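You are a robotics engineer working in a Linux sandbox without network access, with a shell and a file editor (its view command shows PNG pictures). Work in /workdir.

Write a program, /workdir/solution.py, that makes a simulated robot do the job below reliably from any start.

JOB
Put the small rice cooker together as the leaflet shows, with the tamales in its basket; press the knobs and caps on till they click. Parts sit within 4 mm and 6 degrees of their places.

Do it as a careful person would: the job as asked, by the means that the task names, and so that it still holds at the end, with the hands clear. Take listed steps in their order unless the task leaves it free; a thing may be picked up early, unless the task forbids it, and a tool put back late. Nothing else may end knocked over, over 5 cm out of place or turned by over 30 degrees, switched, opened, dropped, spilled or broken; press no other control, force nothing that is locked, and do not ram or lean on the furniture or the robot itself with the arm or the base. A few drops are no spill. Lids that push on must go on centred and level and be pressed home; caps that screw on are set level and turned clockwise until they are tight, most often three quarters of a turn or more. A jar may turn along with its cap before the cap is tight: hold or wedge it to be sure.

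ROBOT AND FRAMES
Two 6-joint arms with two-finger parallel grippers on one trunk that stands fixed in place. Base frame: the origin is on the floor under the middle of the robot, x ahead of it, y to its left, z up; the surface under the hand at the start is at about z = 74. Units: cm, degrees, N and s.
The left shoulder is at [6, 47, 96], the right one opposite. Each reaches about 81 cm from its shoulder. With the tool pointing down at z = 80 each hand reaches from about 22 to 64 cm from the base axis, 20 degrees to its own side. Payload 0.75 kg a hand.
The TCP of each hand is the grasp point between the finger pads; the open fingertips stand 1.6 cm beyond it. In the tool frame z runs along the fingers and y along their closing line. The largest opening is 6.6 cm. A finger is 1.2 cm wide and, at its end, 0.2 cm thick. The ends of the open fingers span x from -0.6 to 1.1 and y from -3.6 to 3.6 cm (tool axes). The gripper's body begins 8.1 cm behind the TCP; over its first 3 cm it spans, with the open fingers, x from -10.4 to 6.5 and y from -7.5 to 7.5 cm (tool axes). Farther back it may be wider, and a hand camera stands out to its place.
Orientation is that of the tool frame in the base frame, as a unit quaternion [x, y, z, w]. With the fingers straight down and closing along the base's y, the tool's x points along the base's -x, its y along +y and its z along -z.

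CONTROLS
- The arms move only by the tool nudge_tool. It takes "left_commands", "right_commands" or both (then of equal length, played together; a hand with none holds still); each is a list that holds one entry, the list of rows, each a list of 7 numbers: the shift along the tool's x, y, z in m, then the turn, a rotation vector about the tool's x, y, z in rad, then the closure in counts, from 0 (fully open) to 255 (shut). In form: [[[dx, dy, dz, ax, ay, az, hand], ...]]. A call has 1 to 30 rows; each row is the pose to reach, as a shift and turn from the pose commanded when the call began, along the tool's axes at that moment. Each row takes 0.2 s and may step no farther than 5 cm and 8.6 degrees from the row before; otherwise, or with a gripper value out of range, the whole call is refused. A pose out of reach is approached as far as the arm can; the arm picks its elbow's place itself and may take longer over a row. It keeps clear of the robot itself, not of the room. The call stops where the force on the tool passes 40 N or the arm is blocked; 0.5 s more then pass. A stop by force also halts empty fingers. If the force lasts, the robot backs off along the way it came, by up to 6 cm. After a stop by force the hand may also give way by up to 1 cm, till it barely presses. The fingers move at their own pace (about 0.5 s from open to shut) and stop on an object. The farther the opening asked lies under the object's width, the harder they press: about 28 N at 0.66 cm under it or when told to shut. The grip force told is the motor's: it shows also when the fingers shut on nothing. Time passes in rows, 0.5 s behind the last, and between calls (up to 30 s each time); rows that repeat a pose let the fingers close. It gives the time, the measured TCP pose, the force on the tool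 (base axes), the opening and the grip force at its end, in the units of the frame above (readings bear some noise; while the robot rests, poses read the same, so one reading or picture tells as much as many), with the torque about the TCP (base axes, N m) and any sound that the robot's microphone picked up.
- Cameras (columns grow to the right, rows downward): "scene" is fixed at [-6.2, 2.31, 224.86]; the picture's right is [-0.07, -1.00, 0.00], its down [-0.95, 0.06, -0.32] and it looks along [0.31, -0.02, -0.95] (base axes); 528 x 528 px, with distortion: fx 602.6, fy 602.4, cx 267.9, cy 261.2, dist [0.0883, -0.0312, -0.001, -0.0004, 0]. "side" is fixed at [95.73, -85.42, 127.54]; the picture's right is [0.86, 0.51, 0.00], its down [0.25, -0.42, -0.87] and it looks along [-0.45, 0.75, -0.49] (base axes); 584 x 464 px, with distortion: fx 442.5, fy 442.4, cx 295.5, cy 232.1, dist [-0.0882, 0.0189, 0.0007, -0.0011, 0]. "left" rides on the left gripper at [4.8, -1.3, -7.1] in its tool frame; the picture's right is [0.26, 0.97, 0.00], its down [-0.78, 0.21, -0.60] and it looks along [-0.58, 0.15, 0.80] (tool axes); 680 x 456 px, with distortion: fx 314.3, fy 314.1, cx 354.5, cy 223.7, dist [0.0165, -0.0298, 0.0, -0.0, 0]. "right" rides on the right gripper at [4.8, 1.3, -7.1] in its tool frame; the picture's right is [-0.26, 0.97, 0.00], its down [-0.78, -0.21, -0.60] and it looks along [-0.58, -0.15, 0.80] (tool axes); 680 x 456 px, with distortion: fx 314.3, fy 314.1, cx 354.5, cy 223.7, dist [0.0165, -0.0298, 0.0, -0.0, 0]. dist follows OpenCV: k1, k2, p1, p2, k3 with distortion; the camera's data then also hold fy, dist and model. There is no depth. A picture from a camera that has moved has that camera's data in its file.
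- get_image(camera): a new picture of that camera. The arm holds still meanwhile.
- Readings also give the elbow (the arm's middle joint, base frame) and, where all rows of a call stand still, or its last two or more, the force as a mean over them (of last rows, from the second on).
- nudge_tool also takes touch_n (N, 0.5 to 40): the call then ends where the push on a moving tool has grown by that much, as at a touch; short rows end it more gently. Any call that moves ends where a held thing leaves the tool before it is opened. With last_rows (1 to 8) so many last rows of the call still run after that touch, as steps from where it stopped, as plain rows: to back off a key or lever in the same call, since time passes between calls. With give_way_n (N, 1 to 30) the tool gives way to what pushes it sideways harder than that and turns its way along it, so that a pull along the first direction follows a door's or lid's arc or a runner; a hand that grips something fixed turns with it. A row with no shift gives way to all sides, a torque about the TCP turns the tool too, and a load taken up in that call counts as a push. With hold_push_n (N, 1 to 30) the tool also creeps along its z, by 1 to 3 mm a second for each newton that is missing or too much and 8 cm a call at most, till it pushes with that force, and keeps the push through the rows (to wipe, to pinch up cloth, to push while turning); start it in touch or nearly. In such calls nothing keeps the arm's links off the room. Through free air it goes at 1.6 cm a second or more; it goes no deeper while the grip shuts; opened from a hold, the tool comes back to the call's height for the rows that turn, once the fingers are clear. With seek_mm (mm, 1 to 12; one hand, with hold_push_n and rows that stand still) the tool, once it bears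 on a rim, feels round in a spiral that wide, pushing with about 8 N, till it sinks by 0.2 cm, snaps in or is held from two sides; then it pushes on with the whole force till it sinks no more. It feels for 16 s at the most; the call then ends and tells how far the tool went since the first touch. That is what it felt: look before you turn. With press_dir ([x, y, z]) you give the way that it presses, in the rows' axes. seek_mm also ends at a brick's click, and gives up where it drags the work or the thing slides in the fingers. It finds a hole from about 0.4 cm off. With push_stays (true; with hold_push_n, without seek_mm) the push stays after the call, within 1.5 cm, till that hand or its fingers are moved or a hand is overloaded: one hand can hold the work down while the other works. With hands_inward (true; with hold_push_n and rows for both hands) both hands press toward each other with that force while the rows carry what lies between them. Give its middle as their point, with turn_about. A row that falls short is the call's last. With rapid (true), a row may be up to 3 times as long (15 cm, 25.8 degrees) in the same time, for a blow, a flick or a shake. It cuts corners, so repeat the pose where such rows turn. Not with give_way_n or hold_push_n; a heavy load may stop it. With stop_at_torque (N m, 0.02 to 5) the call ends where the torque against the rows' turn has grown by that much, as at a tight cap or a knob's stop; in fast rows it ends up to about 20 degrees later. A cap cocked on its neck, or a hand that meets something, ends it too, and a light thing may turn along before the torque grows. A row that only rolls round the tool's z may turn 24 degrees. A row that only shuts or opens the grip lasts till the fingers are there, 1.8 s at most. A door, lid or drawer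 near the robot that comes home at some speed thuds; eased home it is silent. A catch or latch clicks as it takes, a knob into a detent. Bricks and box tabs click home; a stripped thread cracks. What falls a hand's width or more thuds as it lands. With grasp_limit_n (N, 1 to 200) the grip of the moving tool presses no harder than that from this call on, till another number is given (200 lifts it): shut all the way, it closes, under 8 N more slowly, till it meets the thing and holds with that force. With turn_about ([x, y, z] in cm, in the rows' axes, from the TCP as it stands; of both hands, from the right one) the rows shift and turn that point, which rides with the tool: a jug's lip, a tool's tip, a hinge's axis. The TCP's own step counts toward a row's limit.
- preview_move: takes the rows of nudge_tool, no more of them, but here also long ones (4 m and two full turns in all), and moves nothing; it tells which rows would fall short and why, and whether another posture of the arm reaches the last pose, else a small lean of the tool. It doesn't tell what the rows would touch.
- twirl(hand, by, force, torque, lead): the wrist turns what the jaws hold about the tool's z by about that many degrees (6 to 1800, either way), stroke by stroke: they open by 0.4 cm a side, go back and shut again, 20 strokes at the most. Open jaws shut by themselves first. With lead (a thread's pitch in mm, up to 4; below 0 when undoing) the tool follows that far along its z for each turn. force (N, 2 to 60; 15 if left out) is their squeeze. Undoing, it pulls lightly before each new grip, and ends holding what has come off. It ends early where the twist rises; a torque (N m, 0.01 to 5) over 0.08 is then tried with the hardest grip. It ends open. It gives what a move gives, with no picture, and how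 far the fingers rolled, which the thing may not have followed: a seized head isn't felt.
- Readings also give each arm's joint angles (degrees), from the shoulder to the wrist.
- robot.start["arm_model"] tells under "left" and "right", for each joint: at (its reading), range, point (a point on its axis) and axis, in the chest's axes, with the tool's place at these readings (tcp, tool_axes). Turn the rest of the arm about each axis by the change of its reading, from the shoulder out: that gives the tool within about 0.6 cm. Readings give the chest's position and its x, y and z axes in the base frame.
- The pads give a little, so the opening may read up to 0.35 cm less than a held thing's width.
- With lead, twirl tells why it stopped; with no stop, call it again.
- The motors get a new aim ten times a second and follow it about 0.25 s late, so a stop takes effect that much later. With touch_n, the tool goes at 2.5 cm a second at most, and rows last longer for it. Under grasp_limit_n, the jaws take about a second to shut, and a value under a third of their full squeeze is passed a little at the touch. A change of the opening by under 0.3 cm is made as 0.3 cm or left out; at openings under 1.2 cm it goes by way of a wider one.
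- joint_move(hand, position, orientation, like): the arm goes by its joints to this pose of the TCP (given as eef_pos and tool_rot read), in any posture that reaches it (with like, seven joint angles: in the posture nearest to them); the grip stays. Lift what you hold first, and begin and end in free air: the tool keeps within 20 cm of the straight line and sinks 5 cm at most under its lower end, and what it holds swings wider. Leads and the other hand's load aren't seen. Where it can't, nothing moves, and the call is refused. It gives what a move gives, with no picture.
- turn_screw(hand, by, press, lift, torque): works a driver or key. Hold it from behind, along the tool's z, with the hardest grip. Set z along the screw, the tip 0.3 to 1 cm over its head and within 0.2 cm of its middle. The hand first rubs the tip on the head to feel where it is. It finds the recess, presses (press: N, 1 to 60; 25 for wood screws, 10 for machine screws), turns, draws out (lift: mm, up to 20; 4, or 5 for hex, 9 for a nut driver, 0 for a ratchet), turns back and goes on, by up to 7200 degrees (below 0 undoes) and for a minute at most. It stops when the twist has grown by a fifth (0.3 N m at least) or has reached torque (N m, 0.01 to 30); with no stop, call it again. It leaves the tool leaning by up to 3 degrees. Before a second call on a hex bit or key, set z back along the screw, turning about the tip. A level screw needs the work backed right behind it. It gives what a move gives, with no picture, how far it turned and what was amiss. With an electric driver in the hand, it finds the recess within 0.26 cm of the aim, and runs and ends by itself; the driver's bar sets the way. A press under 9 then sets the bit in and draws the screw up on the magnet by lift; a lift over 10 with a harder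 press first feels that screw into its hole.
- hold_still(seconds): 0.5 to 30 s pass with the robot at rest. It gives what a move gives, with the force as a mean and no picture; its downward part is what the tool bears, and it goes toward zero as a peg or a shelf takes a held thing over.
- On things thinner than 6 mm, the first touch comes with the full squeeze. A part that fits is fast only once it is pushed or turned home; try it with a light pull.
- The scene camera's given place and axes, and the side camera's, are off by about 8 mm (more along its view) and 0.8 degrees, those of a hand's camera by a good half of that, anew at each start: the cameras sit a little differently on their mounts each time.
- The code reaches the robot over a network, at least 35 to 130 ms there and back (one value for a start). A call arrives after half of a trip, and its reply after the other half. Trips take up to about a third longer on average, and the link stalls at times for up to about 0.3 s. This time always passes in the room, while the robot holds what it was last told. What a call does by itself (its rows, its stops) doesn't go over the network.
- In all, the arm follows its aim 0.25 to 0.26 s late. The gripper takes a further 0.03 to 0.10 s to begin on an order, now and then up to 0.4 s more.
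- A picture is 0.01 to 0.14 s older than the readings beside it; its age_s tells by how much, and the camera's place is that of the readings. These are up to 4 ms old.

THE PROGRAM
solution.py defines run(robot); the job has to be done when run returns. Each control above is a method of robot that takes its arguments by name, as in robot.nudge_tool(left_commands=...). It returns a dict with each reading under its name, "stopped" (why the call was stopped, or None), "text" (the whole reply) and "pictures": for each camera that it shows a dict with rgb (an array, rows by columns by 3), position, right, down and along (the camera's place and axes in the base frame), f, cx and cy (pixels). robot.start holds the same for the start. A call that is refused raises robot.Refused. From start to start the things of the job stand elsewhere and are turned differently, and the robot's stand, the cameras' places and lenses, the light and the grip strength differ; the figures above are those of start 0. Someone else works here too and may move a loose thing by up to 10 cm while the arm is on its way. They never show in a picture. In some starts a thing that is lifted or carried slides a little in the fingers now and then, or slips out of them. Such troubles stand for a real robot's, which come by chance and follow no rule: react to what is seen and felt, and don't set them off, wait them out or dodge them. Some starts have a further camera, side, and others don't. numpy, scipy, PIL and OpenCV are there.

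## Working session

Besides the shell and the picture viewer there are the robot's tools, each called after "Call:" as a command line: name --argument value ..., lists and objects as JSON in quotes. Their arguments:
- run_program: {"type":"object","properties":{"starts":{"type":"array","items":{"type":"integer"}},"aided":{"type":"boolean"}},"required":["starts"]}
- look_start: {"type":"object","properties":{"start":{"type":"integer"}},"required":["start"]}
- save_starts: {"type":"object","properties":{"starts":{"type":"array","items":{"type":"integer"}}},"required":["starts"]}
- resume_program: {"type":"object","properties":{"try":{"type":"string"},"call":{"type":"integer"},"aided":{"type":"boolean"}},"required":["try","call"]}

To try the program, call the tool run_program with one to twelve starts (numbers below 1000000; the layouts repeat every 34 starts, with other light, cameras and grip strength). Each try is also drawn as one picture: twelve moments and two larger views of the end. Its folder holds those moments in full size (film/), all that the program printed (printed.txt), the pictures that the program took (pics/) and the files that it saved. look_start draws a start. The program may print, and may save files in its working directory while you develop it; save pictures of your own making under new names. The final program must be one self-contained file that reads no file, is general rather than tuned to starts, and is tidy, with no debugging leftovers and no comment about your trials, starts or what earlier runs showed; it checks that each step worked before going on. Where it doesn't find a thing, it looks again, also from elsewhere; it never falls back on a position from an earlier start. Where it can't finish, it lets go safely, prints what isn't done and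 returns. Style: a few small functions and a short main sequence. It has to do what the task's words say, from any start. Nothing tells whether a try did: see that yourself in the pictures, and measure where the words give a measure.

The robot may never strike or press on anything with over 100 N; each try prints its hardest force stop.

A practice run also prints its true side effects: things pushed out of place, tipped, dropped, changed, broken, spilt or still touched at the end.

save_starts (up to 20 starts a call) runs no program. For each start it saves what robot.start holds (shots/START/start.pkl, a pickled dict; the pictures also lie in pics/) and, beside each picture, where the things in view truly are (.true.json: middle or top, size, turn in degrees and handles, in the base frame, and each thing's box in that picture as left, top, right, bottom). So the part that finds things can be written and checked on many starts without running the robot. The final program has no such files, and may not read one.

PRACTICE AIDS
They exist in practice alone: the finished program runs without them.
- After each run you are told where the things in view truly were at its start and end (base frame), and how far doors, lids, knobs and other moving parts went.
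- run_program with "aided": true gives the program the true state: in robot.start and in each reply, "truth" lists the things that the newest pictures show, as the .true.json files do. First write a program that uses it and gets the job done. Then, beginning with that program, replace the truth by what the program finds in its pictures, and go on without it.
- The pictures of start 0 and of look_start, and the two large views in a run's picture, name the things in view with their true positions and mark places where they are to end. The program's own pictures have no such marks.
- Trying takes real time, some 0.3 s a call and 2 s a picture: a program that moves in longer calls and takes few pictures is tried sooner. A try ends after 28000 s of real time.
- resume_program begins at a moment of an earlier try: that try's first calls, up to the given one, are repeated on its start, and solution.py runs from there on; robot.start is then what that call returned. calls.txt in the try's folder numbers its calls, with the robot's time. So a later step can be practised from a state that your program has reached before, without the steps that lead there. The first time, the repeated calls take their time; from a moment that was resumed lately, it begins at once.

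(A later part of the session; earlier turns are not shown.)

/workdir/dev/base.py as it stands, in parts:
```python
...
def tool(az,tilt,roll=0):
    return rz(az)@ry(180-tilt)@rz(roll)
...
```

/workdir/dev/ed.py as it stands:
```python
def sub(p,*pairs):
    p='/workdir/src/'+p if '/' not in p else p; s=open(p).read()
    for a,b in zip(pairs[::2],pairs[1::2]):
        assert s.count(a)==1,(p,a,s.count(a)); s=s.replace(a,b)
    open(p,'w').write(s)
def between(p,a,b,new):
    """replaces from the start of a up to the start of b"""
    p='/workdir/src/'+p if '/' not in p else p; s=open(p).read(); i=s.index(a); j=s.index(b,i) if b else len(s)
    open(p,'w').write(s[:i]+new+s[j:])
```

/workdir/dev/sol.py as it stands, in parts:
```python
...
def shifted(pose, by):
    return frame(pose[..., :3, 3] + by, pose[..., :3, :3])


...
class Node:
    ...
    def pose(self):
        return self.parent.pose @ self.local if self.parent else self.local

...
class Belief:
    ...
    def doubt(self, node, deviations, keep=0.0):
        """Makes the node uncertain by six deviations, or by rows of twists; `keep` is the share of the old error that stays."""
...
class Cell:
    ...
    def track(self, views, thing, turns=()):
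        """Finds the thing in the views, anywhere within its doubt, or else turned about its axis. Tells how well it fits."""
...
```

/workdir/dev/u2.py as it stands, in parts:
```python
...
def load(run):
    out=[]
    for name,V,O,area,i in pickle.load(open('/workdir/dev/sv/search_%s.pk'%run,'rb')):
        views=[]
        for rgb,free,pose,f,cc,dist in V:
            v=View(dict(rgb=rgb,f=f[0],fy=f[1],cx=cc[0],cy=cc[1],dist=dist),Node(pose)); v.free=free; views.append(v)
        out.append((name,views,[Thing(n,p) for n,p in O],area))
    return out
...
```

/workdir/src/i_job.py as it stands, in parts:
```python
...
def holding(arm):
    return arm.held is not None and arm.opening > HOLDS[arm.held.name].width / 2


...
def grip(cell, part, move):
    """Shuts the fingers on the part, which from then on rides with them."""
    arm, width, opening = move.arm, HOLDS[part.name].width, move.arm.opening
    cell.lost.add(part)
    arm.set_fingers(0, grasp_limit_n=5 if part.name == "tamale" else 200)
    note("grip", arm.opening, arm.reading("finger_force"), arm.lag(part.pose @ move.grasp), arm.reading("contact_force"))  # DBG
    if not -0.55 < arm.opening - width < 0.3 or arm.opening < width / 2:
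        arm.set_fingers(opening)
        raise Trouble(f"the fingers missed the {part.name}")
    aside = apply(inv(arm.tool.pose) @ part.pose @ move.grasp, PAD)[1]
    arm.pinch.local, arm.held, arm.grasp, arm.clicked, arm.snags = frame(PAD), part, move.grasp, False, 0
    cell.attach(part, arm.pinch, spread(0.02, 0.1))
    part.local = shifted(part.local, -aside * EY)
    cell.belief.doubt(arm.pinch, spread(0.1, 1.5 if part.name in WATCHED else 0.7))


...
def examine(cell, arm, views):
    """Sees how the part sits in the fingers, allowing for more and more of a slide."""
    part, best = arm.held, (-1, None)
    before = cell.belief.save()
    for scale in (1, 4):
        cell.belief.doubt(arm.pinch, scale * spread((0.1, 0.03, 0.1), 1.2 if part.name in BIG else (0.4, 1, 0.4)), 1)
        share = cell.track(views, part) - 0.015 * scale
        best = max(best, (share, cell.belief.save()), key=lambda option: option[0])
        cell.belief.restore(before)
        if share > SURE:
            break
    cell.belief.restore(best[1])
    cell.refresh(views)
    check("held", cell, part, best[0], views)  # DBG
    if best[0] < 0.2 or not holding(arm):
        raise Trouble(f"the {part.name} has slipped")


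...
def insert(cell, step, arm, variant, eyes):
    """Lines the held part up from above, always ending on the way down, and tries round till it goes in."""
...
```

```bash
cd /workdir; for s in 223 224 225 226 227 228; do echo == $s; grep -v '^$' runs/028_start$s/printed.txt | grep -E "DROP|TROUBLE|search|Giving|Not done|together|Error|line " | cut -c1-170 | head -34; done
```

```text
== 223
[103] DROP pot row 1 of 8 [56.79 24.85 79.28]
[103] TROUBLE dropped on purpose
[113] search pot 2 0.75 [55.57 23.41 74.19] 0.0
[161] DROP basket row 1 of 9 [ 63.46 -25.6   78.77]
[161] TROUBLE dropped on purpose
[171] search basket 2 0.66 [ 62.99 -24.36  74.37] 0.0
[217] DROP tamale row 9 of 13 [ 45.56   4.62 100.39]
[217] TROUBLE dropped on purpose
[226] search tamale 2 0.53 [41.22 17.12 74.06] 2.0
[234] TROUBLE the fingers missed the tamale
[243] search tamale 2 0.32 [40.07 11.13 74.16] 1.0
[249] search tamale 4 0.36 [40.21 11.   74.01] 2.0
[259] search tamale 8 0.44 [40.22 11.01 74.09] 2.0
[408] DROP tamale row 2 of 9 [45.   17.05 81.51]
[408] TROUBLE dropped on purpose
[418] search tamale 2 0.77 [43.9  19.78 73.9 ] 0.0
[493] DROP tamale row 4 of 10 [44.44 14.3  89.  ]
[493] TROUBLE dropped on purpose
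[503] search tamale 2 0.63 [41.18 16.54 74.1 ] 1.0
[544] DROP inner lid row 5 of 9 [51.28 -2.93 97.16]
[544] TROUBLE dropped on purpose
[556] search inner lid 2 0.39 [ 59.98 -18.49  77.92] 27.0
[561] search inner lid 4 0.33 [ 60.03 -18.53  77.72] 27.0
[573] search inner lid 8 0.33 [ 60.03 -18.53  77.69] 27.0
[589] search inner lid 14 0.32 [ 60.03 -18.54  77.71] 27.0
[594] TROUBLE the inner lid is not where it was
[602] search inner lid 2 0.39 [ 60.06 -18.54  77.67] 27.0
[607] search inner lid 4 0.36 [ 60.06 -18.55  77.69] 27.0
[618] search inner lid 8 0.34 [ 60.04 -18.54  77.68] 27.0
[633] search inner lid 14 0.34 [ 60.04 -18.54  77.68] 27.0
[641] TROUBLE the inner lid is not where it was
[651] search inner lid 2 0.41 [ 60.34 -18.14  74.19] 0.0
[655] TROUBLE the inner lid is not where it was
[663] search inner lid 2 0.32 [ 59.54 -18.14  77.67] 27.0
== 224
[120] DROP pot row 4 of 9 [58.64 30.21 87.93]
[120] TROUBLE dropped on purpose
[130] search pot 2 0.21 [60.14 23.34 74.27] 0.0
[134] search pot 4 0.54 [56.89 27.33 74.24] 1.0
[177] DROP basket row 8 of 16 [ 58.29 -14.37  89.08]
[177] TROUBLE dropped on purpose
[187] search basket 2 0.59 [ 60.62 -19.6   74.15] 1.0
[232] DROP tamale row 4 of 9 [49.14 13.43 87.27]
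[232] TROUBLE dropped on purpose
[242] search tamale 2 0.61 [45.73 16.5  74.  ] 1.0
[401] DROP tamale row 2 of 12 [40.68 14.96 83.56]
[401] TROUBLE dropped on purpose
[411] search tamale 2 0.77 [38.39 18.45 73.97] 2.0
[451] DROP tamale row 4 of 13 [33.86  4.22 85.85]
[451] TROUBLE dropped on purpose
[461] search tamale 2 0.54 [33.42 12.   74.15] 1.0
[526] DROP inner lid row 7 of 16 [ 52.36 -29.99  87.62]
[526] TROUBLE dropped on purpose
[536] search inner lid 2 0.62 [ 50.18 -37.02  74.11] 0.0
The rice cooker is put together.
== 225
[116] DROP pot row 3 of 7 [56.69 28.48 85.75]
[116] TROUBLE dropped on purpose
[126] search pot 2 0.64 [55.87 23.33 74.48] 1.0
[167] DROP basket row 3 of 9 [ 55.9  -24.28  84.4 ]
[167] TROUBLE dropped on purpose
[177] search basket 2 0.64 [ 55.61 -27.54  74.3 ] 1.0
[216] TROUBLE the left arm was stopped: stopped in row 8 (left hand): the held thing left the tool; the commanded pose is now the measured one
[226] search tamale 2 0.53 [48.22 14.61 74.3 ] 3.0
[301] DROP tamale row 5 of 12 [43.77 12.63 94.21]
[301] TROUBLE dropped on purpose
[311] search tamale 2 0.6 [41.88 14.9  74.02] 3.0
[354] DROP tamale row 2 of 8 [49.18  7.48 96.49]
[354] TROUBLE dropped on purpose
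[364] search tamale 2 0.66 [47.81 12.84 74.07] 9.0
[413] DROP inner lid row 3 of 8 [ 40.97 -40.87  86.73]
[413] TROUBLE dropped on purpose
[423] search inner lid 2 0.54 [ 40.35 -41.18  74.3 ] 0.0
[439] TROUBLE the inner lid has slipped
[452] TROUBLE something has been moved
[461] search inner lid 2 0.51 [ 56.63 -20.04  74.26] 0.0
[505] TROUBLE the left arm was stopped: stopped in row 6 (left hand): the held thing left the tool; the commanded pose is now the measured one
[515] search outer lid 2 0.75 [42.5  43.05 74.38] 0.0
[527] DROP outer lid row 7 of 16 [51.16 24.68 90.29]
[527] TROUBLE dropped on purpose
[537] search outer lid 2 0.74 [48.64 30.83 74.37] 0.0
The rice cooker is put together.
== 226
[63] TROUBLE something has been moved
[76] search body 2 0.7 [57.51 -1.88 73.79] 0.0
[194] DROP basket row 2 of 7 [ 67.65 -22.88  82.21]
[194] TROUBLE dropped on purpose
[204] search basket 2 0.63 [ 67.8  -27.42  74.23] 1.0
[253] DROP tamale row 5 of 10 [46.76 -0.68 94.16]
[253] TROUBLE dropped on purpose
[263] search tamale 2 0.0 None None
[268] search tamale 4 0.03 [54.73 -5.57 89.51] 16.0
[280] search tamale 8 0.3 [53.91 49.44 74.1 ] 0.0
[296] search tamale 14 0.12 [51.09 63.32 74.12] 1.0
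[296] TROUBLE the tamale is nowhere to be seen
[303] search tamale 2 0.02 [42.82  5.54 74.22] 1.0
[308] search tamale 4 0.07 [55.65 -7.4  88.12] 3.0
[320] search tamale 8 0.16 [30.53 49.91 74.27] 0.0
[338] search tamale 14 0.24 [45.32 63.72 73.62] 0.0
[338] TROUBLE the tamale is nowhere to be seen
[346] search tamale 2 0.03 [58.49  1.91 74.1 ] 1.0
[352] search tamale 4 0.03 [ 56.1  -10.84  86.81] 25.0
[364] search tamale 8 0.16 [53.97 49.77 74.04] 1.0
[382] search tamale 14 0.12 [77.04 63.63 74.05] 0.0
[382] TROUBLE the tamale is nowhere to be seen
[390] search tamale 2 0.11 [62.11  1.23 74.25] 1.0
[396] search tamale 4 0.13 [59.37  0.02 89.49] 5.0
[408] search tamale 8 0.21 [40.63 63.31 73.96] 1.0
[426] search tamale 14 0.21 [59.16 63.79 73.63] 1.0
[426] TROUBLE the tamale is nowhere to be seen
[433] search tamale 2 0.0 None None
[438] search tamale 4 0.05 [55.93  2.52 74.21] 2.0
[449] search tamale 8 0.07 [54.54 43.66 74.27] 0.0
[466] search tamale 14 0.22 [48.51 63.49 73.79] 1.0
[466] TROUBLE the tamale is nowhere to be seen
[474] search tamale 2 0.02 [56.21  2.37 74.27] 2.0
[480] search tamale 4 0.09 [39.34  3.91 78.18] 7.0
== 227
[107] DROP pot row 7 of 10 [51.37 -1.05 88.99]
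[107] TROUBLE dropped on purpose
[117] TROUBLE no arm can take the pot to its place
[121] TROUBLE no arm can take the pot to its place
[125] TROUBLE no arm can take the pot to its place
[129] TROUBLE no arm can take the pot to its place
[133] TROUBLE no arm can take the pot to its place
[137] TROUBLE no arm can take the pot to its place
[141] TROUBLE no arm can take the pot to its place
[145] TROUBLE no arm can take the pot to its place
[149] TROUBLE no arm can take the pot to its place
[153] TROUBLE no arm can take the pot to its place
[157] TROUBLE no arm can take the pot to its place
Giving up: the pot could not be put in its place
  File "solution.py", line 2110, in run
  File "solution.py", line 2079, in assemble
Not done, or not well in place: pot, basket, tamale, tamale, tamale, inner lid, outer lid, float valve, vent cap, lid knob, paddle holder, drip cup, paddle.
== 228
[103] DROP pot row 5 of 15 [62.18 21.38 87.62]
[103] TROUBLE dropped on purpose
[113] search pot 2 0.59 [63.07 26.66 74.08] 0.0
[154] DROP basket row 3 of 7 [ 71.71 -20.65  84.84]
[154] TROUBLE dropped on purpose
[164] search basket 2 0.6 [ 71.4  -20.68  74.13] 0.0
[230] DROP tamale row 4 of 8 [35.97 17.07 90.4 ]
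[230] TROUBLE dropped on purpose
[240] search tamale 2 0.54 [40.63 14.45 73.85] 1.0
[276] TROUBLE the fingers missed the tamale
[350] DROP tamale row 4 of 7 [48.63 23.09 87.08]
[350] TROUBLE dropped on purpose
[360] search tamale 2 0.71 [48.81 23.02 74.21] 2.0
[506] DROP tamale row 3 of 8 [55.43  9.99 94.42]
[506] TROUBLE dropped on purpose
[517] search tamale 2 0.34 [51.41 16.99 74.14] 0.0
[522] search tamale 4 0.5 [60.81 22.68 73.99] 1.0
[568] DROP inner lid row 3 of 17 [ 56.64 -38.44  78.73]
[568] TROUBLE dropped on purpose
[578] search inner lid 2 0.54 [ 53.08 -44.95  74.1 ] 2.0
[620] DROP outer lid row 1 of 8 [ 52.61  17.14 101.05]
[620] TROUBLE dropped on purpose
[630] search outer lid 2 0.52 [48.01 32.99 73.97] 0.0
[698] TROUBLE the outer lid is not where it was
[714] TROUBLE the outer lid is not where it was
[725] TROUBLE the outer lid stands otherwise than was thought
[732] TROUBLE the outer lid is not where it was
[743] TROUBLE the outer lid stands otherwise than was thought
[749] TROUBLE the outer lid is not where it was
[763] TROUBLE the fingers missed the outer lid
[774] TROUBLE the outer lid stands otherwise than was thought
[780] TROUBLE the outer lid stands otherwise than was thought
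[786] TROUBLE the outer lid stands otherwise than was thought
[792] TROUBLE the outer lid stands otherwise than was thought
```

```bash
cd /workdir; cat dev/lg.sh; dev/lg.sh 028_start228 578 800 190 | grep -v -E "cooker|checkpoint" | head -120
```

```text
#!/bin/bash
# lg.sh run from to
grep -v '^$' runs/$1/printed.txt | awk -v a=$2 -v b=$3 '{n=substr($1,2,length($1)-2)+0; if(n>=a&&n<=b)print}' | sed -E 's/ +/ /g; s/\[ /[/g; s/ \]/]/g' | cut -c1-${4:-170}
[578] search inner lid 2 0.54 [53.08 -44.95 74.1] 2.0
[578] plan inner lid right 0.2 True tilt 50.0 lean 0.0 0.0 -0.1 roll 0.0
[582] pick inner lid 0.53/0.06 | err [0.04 -0.25 -0.13] T3
[584] pick inner lid 0.52/0.02 | err [0.03 -0.24 -0.12] T3
[585] grip 1.5 33.5 [-0.03 -0.01 -0.01] [0.9, 1.6, 2.7]
[587] held inner lid 0.53/0.02 | err [-0. -0.25 -0.14] T3 hand [0.02 0. -0.01] [0.2 0.1 -0.3]
[594] held inner lid 0.51/0.18 | err [0.11 -0.01 -0.07] T0 hand [0. -0.01 0.03] [0.5 0.3 -0.1]
[594] over inner lid 0.00/0.18 off [0.16 0.12 3.3] t0.6 y0.0 | err [0.05 -0.06 -0.02] T0 z7.5 hand [0. -0.01 0.03] [0.5 0.3 -0.1]
[597] held inner lid 0.51/0.16 | err [0. 0.01 -0.06] T1 hand [-0.01 -0. 0.04] [0.5 0.4 -0.1]
[597] over inner lid 0.00/0.16 off [-0.08 0.19 2.22] t0.3 y0.0 | err [-0.05 0.01 0.] T1 z6.4 hand [-0.01 -0. 0.04] [0.5 0.4 -0.1]
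[600] peck [0.08 0.05 0.18] of 0.7 F 2.3 [2.0, 4.1, 2.0]
[600] down inner lid 0.00 off [-0.06 0.08 0.18] t0.1 y0.0 hand [-0.01 -0. 0.04] [0.5 0.4 -0.1]
[602] held inner lid 0.54/0.16 | err [0.03 -0.01 -0.11] T0 hand [0.01 -0. 0.01] [0.5 0.3 -0.1]
[602] over inner lid 0.00/0.16 off [-0.06 0.05 0.17] t0.2 y0.0 | err [-0.04 0.01 -0.05] T0 z4.4 hand [0.01 -0. 0.01] [0.5 0.3 -0.1]
[608] placed inner lid 0.47/0.34 off [-0.05 0.02 0.05] t0.5 y0.0 | err [-0.03 -0.01 0.03] T0 z4.3
[608] final inner lid 0.33 off [-0.04 0.03 0.02] t0.4 y0.0 | err [-0.03 -0. -0.] T0 z4.3
[608] plan outer lid left 0.31 True tilt 40.0 lean 0.0 0.0 -0.3 roll 0.0
[613] pick outer lid 0.72/0.44 | err [-0.15 0.09 -0.9] T0 dy0
[615] pick outer lid 0.66/0.20 | err [-0.2 0.08 -0.89] T0 dy0
[616] grip 3.3 33.3 [0.28 -0.13 0.01] [-3.1, -0.4, 1.5]
[618] held outer lid 0.64/0.28 | err [-0.24 0.03 -0.94] T1 dy-1 hand [-0.03 -0.01 0.01] [0.4 -0.2 0.3]
[620] heard thud
[620] DROP outer lid row 1 of 8 [52.61 17.14 101.05]
[620] TROUBLE dropped on purpose
[630] search outer lid 2 0.52 [48.01 32.99 73.97] 0.0
[630] plan outer lid left 0.76 True tilt 50.0 lean 0.0 0.0 -0.0 roll 0.0
[634] pick outer lid 0.41/0.41 | err [0.02 -0.04 -1.3] T180 dy0
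[637] pick outer lid 0.51/0.40 | err [-0.01 0. -1.37] T180 dy-0
[638] grip 3.35 33.2 [-0.11 -0.14 -0.11] [-2.7, 1.8, 3.1]
[640] held outer lid 0.45/0.24 | err [-0.02 0.07 -1.45] T180 dy-0 hand [0.06 0.03 0.01] [-0.3 0.7 0.5]
[646] held outer lid 0.42/0.28 | err [0.03 0.05 -1.34] T179 dy-0 hand [0.05 0.02 -0.06] [0. -0.1 0.2]
[646] over outer lid 0.00/0.28 off [0.18 0.1 6.62] t1.0 y0.2 | err [-0.03 0.11 -1.28] T179 dy-0 z7.0 hand [0.05 0.02 -0.06] [0. -0.1 0.2]
[649] held outer lid 0.42/0.26 | err [0.11 -0.08 -1.4] T179 dy-0 hand [0.05 0.03 -0.07] [0.1 -0.2 0.1]
[649] over outer lid 0.00/0.26 off [0.03 -0.02 5.36] t0.4 y0.1 | err [0.03 0.01 -1.34] T179 dy-0 z5.9 hand [0.05 0.03 -0.07] [0.1 -0.2 0.1]
[652] peck [0.03 -0.02 1.49] of 2.0 F 1.5 [1.9, -3.8, 1.2]
[655] down outer lid 0.00 off [0.04 0.1 0.3] t0.5 y0.1 hand [0.05 0.03 -0.07] [0.1 -0.2 0.1]
[657] held outer lid 0.40/0.22 | err [0.13 -0.12 -1.34] T179 dy-0 hand [0.06 0.02 -0.09] [-0. 0.1 0.]
[657] over outer lid 0.00/0.22 off [0.06 -0. 0.33] t0.2 y0.0 | err [0.06 -0.03 -1.27] T179 dy-0 z0.9 hand [0.06 0.02 -0.09] [-0. 0.1 0.]
[661] held outer lid 0.40/0.22 | err [0.13 -0.16 -1.33] T180 dy-1 hand [0.06 0.02 -0.08] [-0.2 0.5 -0.]
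[661] over outer lid 0.00/0.22 off [0.06 0.04 0.33] t0.2 y0.3 | err [0.05 -0.07 -1.27] T180 dy-1 z0.9 hand [0.06 0.02 -0.08] [-0.2 0.5 -0.]
[665] held outer lid 0.38/0.23 | err [0.11 -0.14 -1.36] T180 dy-0 hand [0.05 0.02 -0.09] [-0.2 1. -0.]
[665] over outer lid 0.00/0.23 off [0.03 0.07 0.31] t0.4 y0.2 | err [0.03 0.06 -1.29] T180 dy-0 z0.9 hand [0.05 0.02 -0.09] [-0.2 1. -0.]
[669] held outer lid 0.39/0.24 | err [0.17 -0.09 -1.35] T180 dy0 hand [0.06 0.01 -0.09] [-0.3 1.6 -0.]
[669] over outer lid 0.00/0.24 off [-0.01 0.12 0.32] t0.3 y0.1 | err [0.09 0.1 -1.28] T180 dy0 z0.9 hand [0.06 0.01 -0.09] [-0.3 1.6 -0.]
[676] placed outer lid 0.31/0.46 off [-0.09 0.18 0.16] t0.2 y0.4 | err [0.01 0.06 -1.44] T180 dy-0 z1.0
[676] final outer lid 0.57 off [-0.08 0.2 0.04] t0.3 y0.3 | err [0.01 0.09 -1.56] T180 dy-0 z1.0
[676] plan float valve left 0.21 True tilt 30.0 lean 0.0 0.0 -0.1 roll 0.0
[681] pick float valve 0.48/0.54 | err [-0.07 0.24 -0.1] T0
[683] pick float valve 0.66/0.42 | err [-0.07 0.26 -0.1] T0
[684] grip 1.45 32.9 [0.18 0.02 -0.07] [-10.6, 1.0, 2.0]
[686] held float valve 0.50/0.22 | err [-0.03 0.21 -0.2] T1 hand [-0.06 0.02 -0.03] [0.1 -0.2 -0.]
[689] held float valve 0.59/0.39 | err [0.02 0.13 -0.18] T2 hand [-0.05 0.02 -0.04] [0.1 -0.4 -0.1]
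[689] over float valve 0.00/0.39 off [-0.17 -0. 3.82] t0.4 y0.0 | err [-0.07 0.17 1.42] T2 z4.4 hand [-0.05 0.02 -0.04] [0.1 -0.4 -0.1]
[691] held float valve 0.62/0.31 | err [-0.03 0.1 -0.23] T1 hand [-0.04 0.02 -0.06] [0.2 -0.5 -0.1]
[691] over float valve 0.00/0.31 off [-0.03 -0.1 2.07] t0.3 y0.0 | err [-0.12 0.13 1.37] T1 z2.6 hand [-0.04 0.02 -0.06] [0.2 -0.5 -0.1]
[694] peck [0.01 0.09 0.6] of 1.2199999999999858 F 3.0 [2.5, -1.1, 2.9]
[695] down float valve 0.00 off [-0.05 0.02 0.09] t0.3 y0.0 hand [-0.04 0.02 -0.06] [0.2 -0.5 -0.1]
[698] TROUBLE the outer lid is not where it was
[705] rolls [0.69 0.68 0.69 0.44 0.43 0.44 0.41 0.41 0.41 0.39 0.4 0.39 0.4 0.4 0.39 0.41 0.4 0.4 0.4 0.4 0.4 0.37 0.37 0.39 0.4 0.37 0.37 0.37 0.34 0.34 0.38 0.37 0.37]
[705] inspect body 0.70/0.48 | err [0. 0. 0.] T0 dy0
[707] inspect float valve 0.61/0.50 | err [-0.36 -0.2 -0.62] T0
[709] rolls [0.38 0.34 0.37 0.39 0.27 0.35 0.37 0.37 0.37 0.37 0.24 0.37 0.37 0.35 0.37 0.36 0.23 0.37 0.38 0.35 0.37 0.36 0.21 0.35 0.37 0.35 0.36 0.35 0.19 0.34 0.37 0.32 0.34 0.34 0.22 0.
[709] inspect outer lid 0.42/0.54 | err [0.14 -0.36 0.47] T180 dy8
[709] plan outer lid right 0.65 True tilt 50.0 lean 0.0 -0.0 0.3 roll 0.0
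[714] pick outer lid 0.29/0.55 | err [0.11 -0.36 0.49] T180 dy80
[714] TROUBLE the outer lid is not where it was
[720] rolls [0.42 0.43 0.42 0.4 0.41 0.4 0.41 0.41 0.4 0.4 0.4 0.41 0.39 0.41 0.4 0.38 0.38 0.38 0.38 0.39 0.37 0.37 0.37 0.37 0.37 0.38 0.38 0.36 0.37 0.36 0.35 0.37 0.37 0.36 0.35 0.34 0.3
[720] inspect outer lid 0.44/0.58 | err [-0.03 -0.05 0.76] T180 dy79
[720] plan outer lid left 0.84 True tilt 55.0 lean 0.0 -0.0 -0.6 roll 0.0
[725] pick outer lid 0.35/0.49 | err [-0.02 -0.06 0.76] T180 dy-7
[725] TROUBLE the outer lid stands otherwise than was thought
[727] plan outer lid left 0.53 True tilt 55.0 lean 0.0 0.0 -0.0 roll 0.0
[730] pick outer lid 0.38/0.51 | err [-0.02 -0.06 0.76] T180 dy-1
[732] pick outer lid 0.22/0.44 | err [-0.02 -0.06 0.76] T180 dy-1
[732] TROUBLE the outer lid is not where it was
[739] rolls [0.4 0.4 0.4 0.41 0.4 0.41 0.41 0.4 0.41 0.4 0.4 0.4 0.41 0.41 0.41 0.4 0.39 0.4 0.43 0.43 0.43 0.38 0.37 0.4 0.41 0.42 0.42 0.38 0.38 0.37 0.4 0.4 0.4 0.37 0.37 0.37 0.38 0.36 0
[739] inspect outer lid 0.47/0.52 | err [-0.03 -0.04 0.78] T180 dy-26
[739] plan outer lid right 1.28 True tilt 55.0 lean 0.0 0.0 0.6 roll 0.0
[743] pick outer lid 0.35/0.52 | err [-0.02 -0.04 0.77] T180 dy-52
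[743] TROUBLE the outer lid stands otherwise than was thought
[745] plan outer lid left 2.62 (array([39., 25.]), np.float64(0.0)) tilt 40.0 lean 0.0 -16.4 0.0 roll 0.0
[749] pick outer lid 0.28/0.21 | err [-0.02 -0.05 0.77] T180 dy-10
[749] TROUBLE the outer lid is not where it was
[755] rolls [0.4 0.4 0.4 0.39 0.38 0.39 0.41 0.4 0.41 0.38 0.39 0.38 0.42 0.42 0.42 0.37 0.36 0.37 0.42 0.41 0.42 0.39 0.39 0.39 0.4 0.38 0.39 0.36 0.36 0.38 0.37 0.35 0.36 0.36 0.38 0.37 0.
[755] inspect outer lid 0.48/0.53 | err [-0.02 -0.04 0.79] T180 dy-35
[755] plan outer lid left 1.93 True tilt 50.0 lean 0.0 0.0 -0.3 roll 0.0
[759] pick outer lid 0.40/0.14 | err [-0.03 -0.03 0.79] T180 dy-32
[761] pick outer lid 0.31/0.12 | err [-0.04 -0.05 0.79] T180 dy-32
[762] grip 0.0 25.7 [-0.01 -0.03 -0.01] [-7.2, 6.0, -0.6]
[763] TROUBLE the fingers missed the outer lid
[770] rolls [0.46 0.46 0.45 0.42 0.42 0.42 0.42 0.41 0.41 0.39 0.39 0.39 0.39 0.38 0.38 0.4 0.39 0.38 0.37 0.37 0.37 0.35 0.36 0.36 0.36 0.35 0.36 0.38 0.38 0.37 0.34 0.33 0.34 0.37 0.34 0.3
[770] inspect outer lid 0.48/0.52 | err [-0.02 -0.03 0.79] T180 dy-33
[770] plan outer lid left 2.42 True tilt 55.0 lean 0.0 0.0 0.1 roll 0.0
[774] pick outer lid 0.39/0.40 | err [-0.04 -0.03 0.79] T180 dy-13
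[774] TROUBLE the outer lid stands otherwise than was thought
[776] plan outer lid right 2.76 True tilt 55.0 lean 0.0 0.0 0.6 roll 0.0
[780] pick outer lid 0.34/0.45 | err [-0.04 -0.03 0.79] T180 dy58
[780] TROUBLE the outer lid stands otherwise than was thought
[782] plan outer lid left 3.28 (array([39., 25.]), np.float64(-60.0)) tilt 50.0 lean 0.0 -16.4 -0.4 roll 0.0
[786] pick outer lid 0.37/0.16 | err [-0.05 -0.03 0.79] T180 dy-22
[786] TROUBLE the outer lid stands otherwise than was thought
[788] plan outer lid left 3.62 True tilt 40.0 lean 0.0 0.0 -0.1 roll 0.0
[792] pick outer lid 0.31/0.37 | err [-0.04 -0.04 0.79] T180 dy4
[792] TROUBLE the outer lid stands otherwise than was thought
```

```bash
cd /workdir; dev/lg.sh 028_start223 217 410 170 | grep -v -E "cooker|checkpoint|over|held" | head -60; echo; dev/lg.sh 028_start228 230 300 170 | grep -v -E "cooker|checkpoint|over|held" | head -30
```

```text
[217] DROP tamale row 9 of 13 [45.56 4.62 100.39]
[217] TROUBLE dropped on purpose
[226] search tamale 2 0.53 [41.22 17.12 74.06] 2.0
[226] plan tamale left 4.08 True tilt 37.0 lean 0.0 0.4 -0.3 roll 14.0
[230] pick tamale 0.43/0.26 | err [2.59 -2.45 -0.2] T0 dy89
[232] pick tamale 0.38/0.24 | err [2.63 -2.49 -0.22] T0 dy89
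[233] grip 0.0 3.2 [0.11 -0.02 0.04] [-3.5, 4.4, 2.9]
[234] TROUBLE the fingers missed the tamale
[243] search tamale 2 0.32 [40.07 11.13 74.16] 1.0
[249] search tamale 4 0.36 [40.21 11. 74.01] 2.0
[259] search tamale 8 0.44 [40.22 11.01 74.09] 2.0
[259] plan tamale left 4.76 True tilt 42.0 lean 0.0 0.4 -1.4 roll 14.0
[264] pick tamale 0.34/0.15 | err [-0.5 -0.13 0.09] T90 dy0
[266] pick tamale 0.24/0.13 | err [-0.4 -0.14 0.15] T90 dy1
[267] grip 2.38 5.6 [0.16 -0.03 0.15] [-0.1, 2.7, 3.6]
[282] down tamale 0.00 off [-0. -0.12 0.21] t0.4 y0.0 hand [0.61 0.24 0.24] [0.2 2.5 0.9]
[292] placed tamale 0.62/0.38 off [0.3 0.18 -0.04] t0.8 y2.3 | err [-0.5 0.34 -0.3] T90 dy-3 z1.2
[292] final tamale 1.02 off [0.34 0.18 -0.03] t0.4 y2.5 | err [-0.47 0.35 -0.3] T90 dy-3 z1.2
[292] plan tamale right 3.44 True engaged tilt 33.0 lean 0.0 0.4 0.2 roll -14.0
[297] pick tamale 0.40/0.47 | err [-0.42 0.35 -0.32] T90 dy-3
[300] pick tamale 0.35/0.10 | err [-0.42 0.33 -0.31] T90 dy-3
[301] grip 2.24 2.9 [0.22 -0.06 -0.11] [-3.6, -3.5, 1.0]
[339] placed tamale 0.40/0.38 off [0.17 0.29 0.12] t2.0 y1.1 | err [-1.22 0.19 -0.14] T90 dy-5 z1.2
[339] final tamale 1.47 off [0.11 0.34 -0.01] t0.4 y0.7 | err [-1.26 0.23 -0.27] T90 dy-4 z1.2
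[339] plan tamale right 3.59 True engaged tilt 33.0 lean 0.0 0.4 0.2 roll -14.0
[344] pick tamale 0.25/0.54 | err [-1.18 0.11 -0.32] T90 dy-4
[346] pick tamale 0.35/0.08 | err [-1.19 0.11 -0.31] T90 dy-4
[347] grip 2.2 4.1 [0.11 0.16 0.03] [2.2, 0.9, 3.5]
[376] placed tamale 0.44/0.39 off [0.26 0.37 0.07] t1.7 y1.0 | err [-0.93 0.05 -0.28] T45 dy-1 z0.8
[376] final tamale 1.91 off [0.23 0.42 -0.02] t0.4 y0.3 | err [-0.94 0.1 -0.37] T45 dy-1 z0.8
[376] plan tamale right 3.55 True engaged tilt 33.0 lean 0.0 0.4 0.2 roll -14.0
[381] pick tamale 0.32/0.34 | err [-0.87 0.03 -0.43] T45 dy-1
[383] pick tamale 0.34/0.09 | err [-0.88 0.02 -0.42] T45 dy-1
[384] grip 2.94 3.6 [-0.04 0.13 -0.06] [-13.0, -11.2, 0.7]
[397] placed tamale 0.45/0.38 off [0.1 -0.27 0.07] t1.5 y1.9 | err [-0.98 -0.02 -0.28] T45 dy-1 z0.8
[397] final tamale 0.68 off [0.09 -0.26 -0.01] t0.4 y2.6 | err [-0.96 0.01 -0.37] T45 dy-0 z0.8
[397] plan tamale left 2.07 True tilt 25.0 lean 0.0 0.4 -0.9 roll 0.0
[402] pick tamale 0.64/0.33 | err [0.09 0.02 -0.13] T0 dy-1
[404] pick tamale 0.63/0.39 | err [0.03 0.06 -0.17] T0 dy-1
[405] grip 2.69 4.2 [0.21 -0.27 -0.17] [-6.4, 2.6, 3.3]
[408] DROP tamale row 2 of 9 [45. 17.05 81.51]
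[408] TROUBLE dropped on purpose

[230] DROP tamale row 4 of 8 [35.97 17.07 90.4]
[230] TROUBLE dropped on purpose
[240] search tamale 2 0.54 [40.63 14.45 73.85] 1.0
[240] plan tamale left 5.15 True tilt 42.0 lean 0.0 0.4 1.4 roll 14.0
[244] pick tamale 0.59/0.24 | err [-0.23 0.11 -0.08] T174 dy-1
[246] pick tamale 0.62/0.21 | err [-0.17 0.1 -0.13] T174 dy-1
[247] grip 2.92 5.2 [0.04 -0.05 -0.11] [-2.0, 2.3, 3.7]
[262] down tamale 0.00 off [0.12 0.01 0.45] t0.2 y0.1 hand [0.07 -0.05 -0.08] [0.8 0.1 -1.3]
[268] placed tamale 0.70/0.34 off [0.33 -0.16 -0.04] t0.1 y0.1 | err [0.14 -0.03 -0.12] T180 dy-1 z1.2
[268] final tamale 1.02 off [0.33 -0.16 -0.03] t0.4 y0.1 | err [0.15 -0.02 -0.11] T180 dy-1 z1.2
[268] plan tamale left 7.44 True engaged tilt 42.0 lean 0.0 0.4 1.4 roll 14.0
[272] pick tamale 0.68/0.39 | err [0.11 0.07 -0.14] T180 dy-1
[274] pick tamale 0.68/0.07 | err [0.11 0.07 -0.14] T180 dy0
[275] grip 3.35 4.3 [-0.1 -0.06 -0.26] [-10.1, 5.7, 0.3]
[276] TROUBLE the fingers missed the tamale
[284] rolls [0.66 0.65 0.65 0.64 0.64 0.63 0.58 0.28 0.56 0.36 0.25 0.35 0.29 0.23 0.28 0.31 0.24 0.27 0.25 0.2 0.29 0.22 0.2 0.2]
[284] inspect tamale 0.67/0.41 | err [-0.15 0.17 -0.2] T180 dy-3
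[284] plan tamale left 8.86 True engaged tilt 37.0 lean 0.0 0.4 1.3 roll 14.0
[289] pick tamale 0.67/0.38 | err [-0.07 0.14 -0.19] T180 dy-1
[293] pick tamale 0.59/0.04 | err [-0.14 0.11 -0.18] T180 dy0
[296] grip 2.8 5.0 [-0.07 -0.24 0.21] [-12.5, 7.9, 6.8]
```

```bash
cd /workdir; dev/lg.sh 028_start227 100 125 170 | head -20; dev/lg.sh 028_start225 413 465 170 | head -30
```

```text
[102] pick pot 0.46/0.45 | err [-0.06 0.35 0.05] T0
[103] grip 0.29 28.9 [-0.05 -0.09 -0.07] [-3.3, 3.0, 2.2]
[105] held pot 0.47/0.51 | err [-0.12 0.48 -0.01] T3 hand [0.12 0.11 0.06] [-1.5 -0.6 0.9]
[107] DROP pot row 7 of 10 [51.37 -1.05 88.99]
[107] TROUBLE dropped on purpose
[117] inspect pot 0.65/0.14 | err [15.04 -13.46 -1.12] T85
[117] checkpoint 117 t=208
[117] TROUBLE no arm can take the pot to its place
[121] inspect pot 0.63/0.14 | err [15.04 -13.45 -1.12] T85
[121] checkpoint 121 t=213
[121] TROUBLE no arm can take the pot to its place
[125] inspect pot 0.64/0.15 | err [15.04 -13.46 -1.11] T85
[125] checkpoint 125 t=218
[125] TROUBLE no arm can take the pot to its place
[413] DROP inner lid row 3 of 8 [40.97 -40.87 86.73]
[413] TROUBLE dropped on purpose
[423] search inner lid 2 0.54 [40.35 -41.18 74.3] 0.0
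[423] checkpoint 423 t=660
[423] plan inner lid right 0.03 True tilt 30.0 lean 0.0 -0.0 -0.1 roll 0.0
[427] pick inner lid 0.50/0.54 | err [0. -0.04 -0.09] T0
[429] pick inner lid 0.57/0.24 | err [0.03 -0.06 -0.09] T0
[430] grip 1.5 26.2 [0.22 -0.03 0.07] [-5.6, -3.9, 3.1]
[432] held inner lid 0.23/0.06 | err [0.82 0.23 2.45] T0 hand [-1. -0.17 -0.17] [-0.6 0.4 1.2]
[439] cooker body 0.65 293
[439] cooker basket 0.47 148
[439] held inner lid 0.16/0.18 | err [-0.29 0.51 2.54] T1 hand [-1. -0.17 -0.17] [-0.6 0.4 1.2]
[439] TROUBLE the inner lid has slipped
[444] held inner lid 0.13/0.02 | err [0.15 0.67 2.45] T0 hand [-1. -0.17 -0.17] [-0.6 0.4 1.2]
[447] checkpoint 447 t=705
[447] plan inner lid right 0.32 True tilt 50.0 lean 0.0 0.0 -0.5 roll 0.0
[452] overhead inner lid 0.27 180
[452] TROUBLE something has been moved
[461] search inner lid 2 0.51 [56.63 -20.04 74.26] 0.0
[461] checkpoint 461 t=730
[461] plan inner lid right 0.51 True tilt 60.0 lean 0.0 0.0 0.1 roll 0.0
[464] pick inner lid 0.63/0.30 | err [0.07 -0.02 -0.16] T0
```

```bash
cd /workdir/dev; cat q2.py; OMP_NUM_THREADS=1 python q2.py 028_start225 428 447 "inner lid" | cut -c1-200; cd ..; grep -h -B1 -E "^\[[0-9]+\] grip" runs/02[3-8]*/printed.txt | grep -A1 "pick tamale" | grep grip | awk '{print $3}' | sort -n | uniq -c | awk '{printf "%s:%s ", $2,$1}'; echo; grep -h "placed pot" runs/02[3-8]*/printed.txt | awk '{print $4}' | tr '\n' ' '
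```

```text
import sys,pickle,numpy as np
from score import *
log=pickle.load(open('/workdir/runs/%s/log.pkl'%sys.argv[1],'rb')); a,b=int(sys.argv[2]),int(sys.argv[3]); names=sys.argv[4].split(',')
for i,T,now in states(log):
    if a<=i<=b:
        n,k,o,t=log[i]
        print(i,n[:5],' '.join('%s %s y%d T%d'%(m[:3],np.round(now[m][0]['centre'],2),now[m][0]['yaw'],now[m][0]['tilt']) for m in names if m in now))
428 nudge inn [ 40.6 -40.9  77. ] y-91 T0
429 get_i inn [ 40.6 -40.9  77. ] y-91 T0
430 nudge inn [ 40.8 -40.8  77. ] y-91 T0
431 nudge inn [ 40.5 -40.9  77. ] y-93 T0
432 get_i inn [ 40.5 -40.9  77. ] y-93 T0
433 nudge inn [ 40.5 -40.8  79.7] y-93 T0
434 nudge inn [ 40.3 -40.9  95.1] y-93 T0
435 nudge inn [48.8 -1.3 94.2] y6 T1
436 nudge inn [48.8 -1.  94.2] y7 T1
437 nudge inn [48.8 -1.  94.2] y7 T1
438 get_i inn [48.8 -1.  94.2] y7 T1
439 get_i inn [48.8 -1.  94.2] y7 T1
440 nudge inn [48.8 -1.  94.3] y7 T1
441 nudge inn [48.8 -0.9 94.3] y7 T1
442 nudge inn [ 56.4 -20.2  94.9] y-33 T1
443 nudge inn [ 56.8 -19.9  77.3] y-33 T0
444 get_i inn [ 56.8 -19.9  77.3] y-33 T0
445 nudge inn [ 56.8 -19.7  77. ] y-33 T3
446 nudge inn [ 56.8 -19.8  77. ] y-33 T0
447 nudge inn [ 56.8 -19.8  77. ] y-33 T0
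0.0:1 2.2:1 2.24:1 2.38:1 2.64:3 2.65:5 2.66:20 2.67:16 2.68:14 2.69:24 2.7:18 2.71:9 2.72:19 2.73:6 2.74:6 2.75:6 2.76:2 2.77:8 2.8:3 2.81:3 2.83:3 2.84:2 2.85:4 2.86:6 2.87:3 2.88:10 2.89:1 2.9:4 2.92:3 2.94:2 3.35:1 
0.76/0.51 0.74/0.59 0.75/0.60 0.74/0.58 0.69/0.60 0.75/0.55 0.76/0.59 0.69/0.60 0.69/0.48 0.69/0.58 0.72/0.56 0.75/0.52 0.68/0.40 0.75/0.54 0.74/0.53 0.71/0.55 0.73/0.52 0.69/0.47 0.73/0.52 0.74/0.51 0.72/0.48 0.69/0.56 0.71/0.43 0.72/0.45 0.74/0.48 0.75/0.48 0.70/0.46 0.74/0.50 0.69/0.58 0.76/0.51 0.73/0.60 0.74/0.60 0.70/0.55 0.70/0.63 0.75/0.49 0.75/0.54 0.71/0.58 0.70/0.64 0.70/0.51 
```

```bash
cd /workdir/dev; python - <<'E'
import pickle,numpy as np
log=pickle.load(open('/workdir/runs/028_start225/log.pkl','rb'))
for i in range(428,440):
    n,k,o,t=log[i]
    if n=='nudge_tool': print(i,len(list(k.values())[0][0]),o['right_eef_pos'],o['right_opening'],o['right_finger_force'],o['right_contact_force'],o['stopped'],o.get('heard'))
E
cd ..; python - <<'E'
import cv2,numpy as np
a=[cv2.imread('/workdir/runs/028_start225/'+f) for f in ('d429_pick.jpg','d432_held.jpg')]
cv2.imwrite('/workdir/v/a.png',np.hstack(a))
E
grep -h -E "\] held" runs/02[3-8]*/printed.txt | sed -E 's/^\[[0-9]+\] held //; s/ ([0-9]\.[0-9]+)\/.*/ \1/' | python -c "
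import sys,collections,numpy as np
D=collections.defaultdict(list)
for l in sys.stdin:
    *n,v=l.split(); 
    try: D[' '.join(n)].append(float(v))
    except: pass
for n,v in D.items(): print(n.ljust(14),len(v),np.sort(v)[:12],np.median(v))"
```

```text
428 8 [40.0, -40.82, 77.83] 4.58 0.1 [-5.2, -2.0, 3.4] None None
430 2 [40.09, -40.83, 77.83] 1.5 26.2 [-5.6, -3.9, 3.1] None None
431 6 [39.9, -40.92, 79.71] 1.5 25.9 [-1.7, -0.1, 0.1] None None
433 2 [39.87, -40.76, 82.4] 1.5 25.6 [-0.7, -1.2, -7.9] None None
434 7 [39.88, -40.66, 97.74] 1.5 25.9 [1.7, 0.5, -6.2] None None
435 17 [48.63, -1.46, 97.42] 1.5 26.6 [-7.7, -10.6, -2.5] None None
436 8 [48.52, -1.16, 97.43] 1.5 26.4 [-9.9, -11.4, -3.8] None None
437 2 [48.54, -1.13, 97.44] 1.5 25.7 [-7.9, -10.8, -4.0] None None
timer knob     144 [0.31 0.36 0.4  0.43 0.43 0.44 0.44 0.44 0.45 0.45 0.45 0.46] 0.52
button cap     120 [0.4  0.42 0.43 0.47 0.48 0.49 0.5  0.5  0.5  0.51 0.51 0.51] 0.56
pot            196 [0.38 0.39 0.42 0.42 0.45 0.46 0.47 0.47 0.48 0.48 0.49 0.5 ] 0.67
basket         186 [0.38 0.42 0.43 0.46 0.46 0.48 0.49 0.51 0.52 0.53 0.53 0.55] 0.66
tamale         897 [0.31 0.32 0.33 0.33 0.34 0.34 0.34 0.35 0.35 0.37 0.37 0.37] 0.62
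inner lid      128 [0.13 0.16 0.22 0.23 0.3  0.48 0.49 0.49 0.49 0.5  0.51 0.51] 0.58
outer lid      159 [0.38 0.39 0.4  0.4  0.42 0.42 0.45 0.48 0.53 0.55 0.55 0.56] 0.65
float valve    86 [0.28 0.29 0.36 0.38 0.41 0.42 0.42 0.43 0.43 0.44 0.44 0.47] 0.54
vent cap       72 [0.52 0.52 0.53 0.54 0.54 0.54 0.54 0.54 0.55 0.55 0.56 0.56] 0.59
lid knob       77 [0.49 0.51 0.51 0.51 0.52 0.52 0.53 0.53 0.53 0.54 0.54 0.54] 0.57
paddle holder  72 [0.49 0.5  0.52 0.52 0.52 0.53 0.53 0.54 0.54 0.54 0.55 0.55] 0.58
drip cup       80 [0.51 0.52 0.52 0.53 0.54 0.54 0.54 0.55 0.55 0.56 0.56 0.56] 0.61
paddle         113 [0.32 0.35 0.36 0.36 0.37 0.38 0.38 0.39 0.4  0.41 0.42 0.42] 0.52
```

View /workdir/v/a.png

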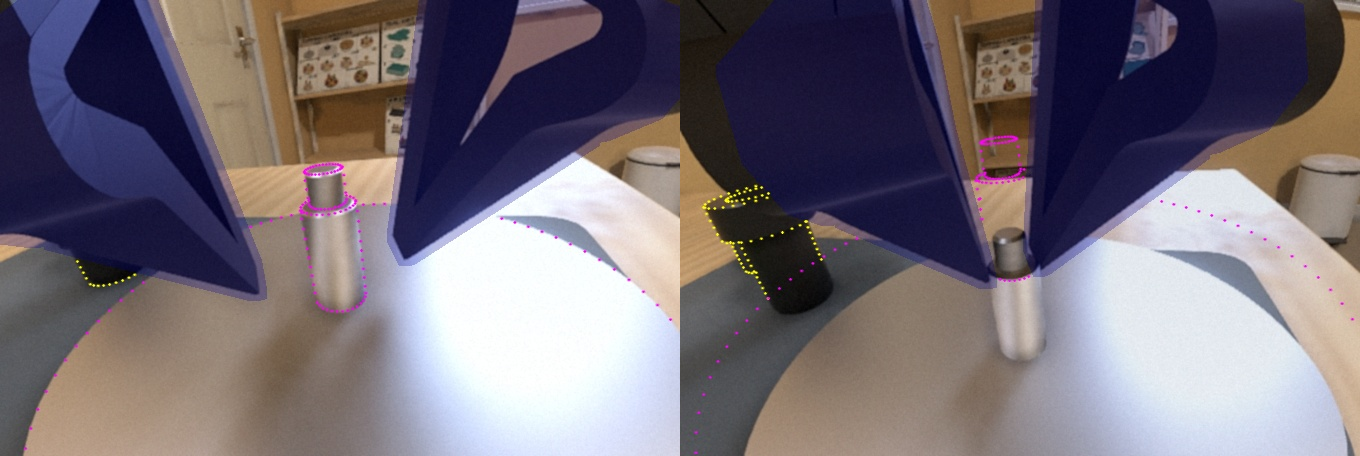

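```bash
cd /workdir; grep -E "held inner lid 0\.[123]" runs/02[3-8]*/printed.txt | cut -c1-170; python - <<'E'
import sys; sys.path.insert(0,'dev')
from ed import *
sub('i_job.py','''    for scale in (1, 4):
        cell.belief.doubt(arm.pinch, scale''','''    for scale, slide in ((1, 0), (4, 0), (4, 0.8), (4, 1.6), (4, 2.4)):
        arm.pinch.local = shifted(arm.pinch.local, -slide * arm.tool.pose[2, :3] * [1, 0, 1])
        cell.belief.doubt(arm.pinch, scale''',
'share = cell.track(views, part) - 0.015 * scale\n','share = cell.track(views, part) - 0.015 * scale - 0.05 * (slide > 0)\n',
'if best[0] < 0.2 or not holding(arm):','if best[0] < 0.25 or not holding(arm):',
'''    if not -0.55 < arm.opening - width < 0.3 or arm.opening < width / 2:
''','''    part.on_edge = part.name == "tamale" and 1.9 < arm.opening < 2.5
    if not -0.55 < arm.opening - width < 0.3 or arm.opening < width / 2 or part.on_edge:
''')
E
```

```text
runs/023_start82/printed.txt:[342] held inner lid 0.22/0.34  | err [-0.02  0.17  0.89] T0 hand [ 0.04 -0.03  0.39] [-4.9  0.9  2.2]
runs/026_start210/printed.txt:[451] held inner lid 0.30/0.22  | err [ 0.59 -0.03  0.96] T0 hand [ 0.74 -0.14  0.45] [-4.4  0.4  4. ]
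runs/028_start225/printed.txt:[432] held inner lid 0.23/0.06  | err [0.82 0.23 2.45] T0 hand [-1.   -0.17 -0.17] [-0.6  0.4  1.2]
runs/028_start225/printed.txt:[439] held inner lid 0.16/0.18  | err [-0.29  0.51  2.54] T1 hand [-1.   -0.17 -0.17] [-0.6  0.4  1.2]
runs/028_start225/printed.txt:[444] held inner lid 0.13/0.02  | err [0.15 0.67 2.45] T0 hand [-1.   -0.17 -0.17] [-0.6  0.4  1.2]
```

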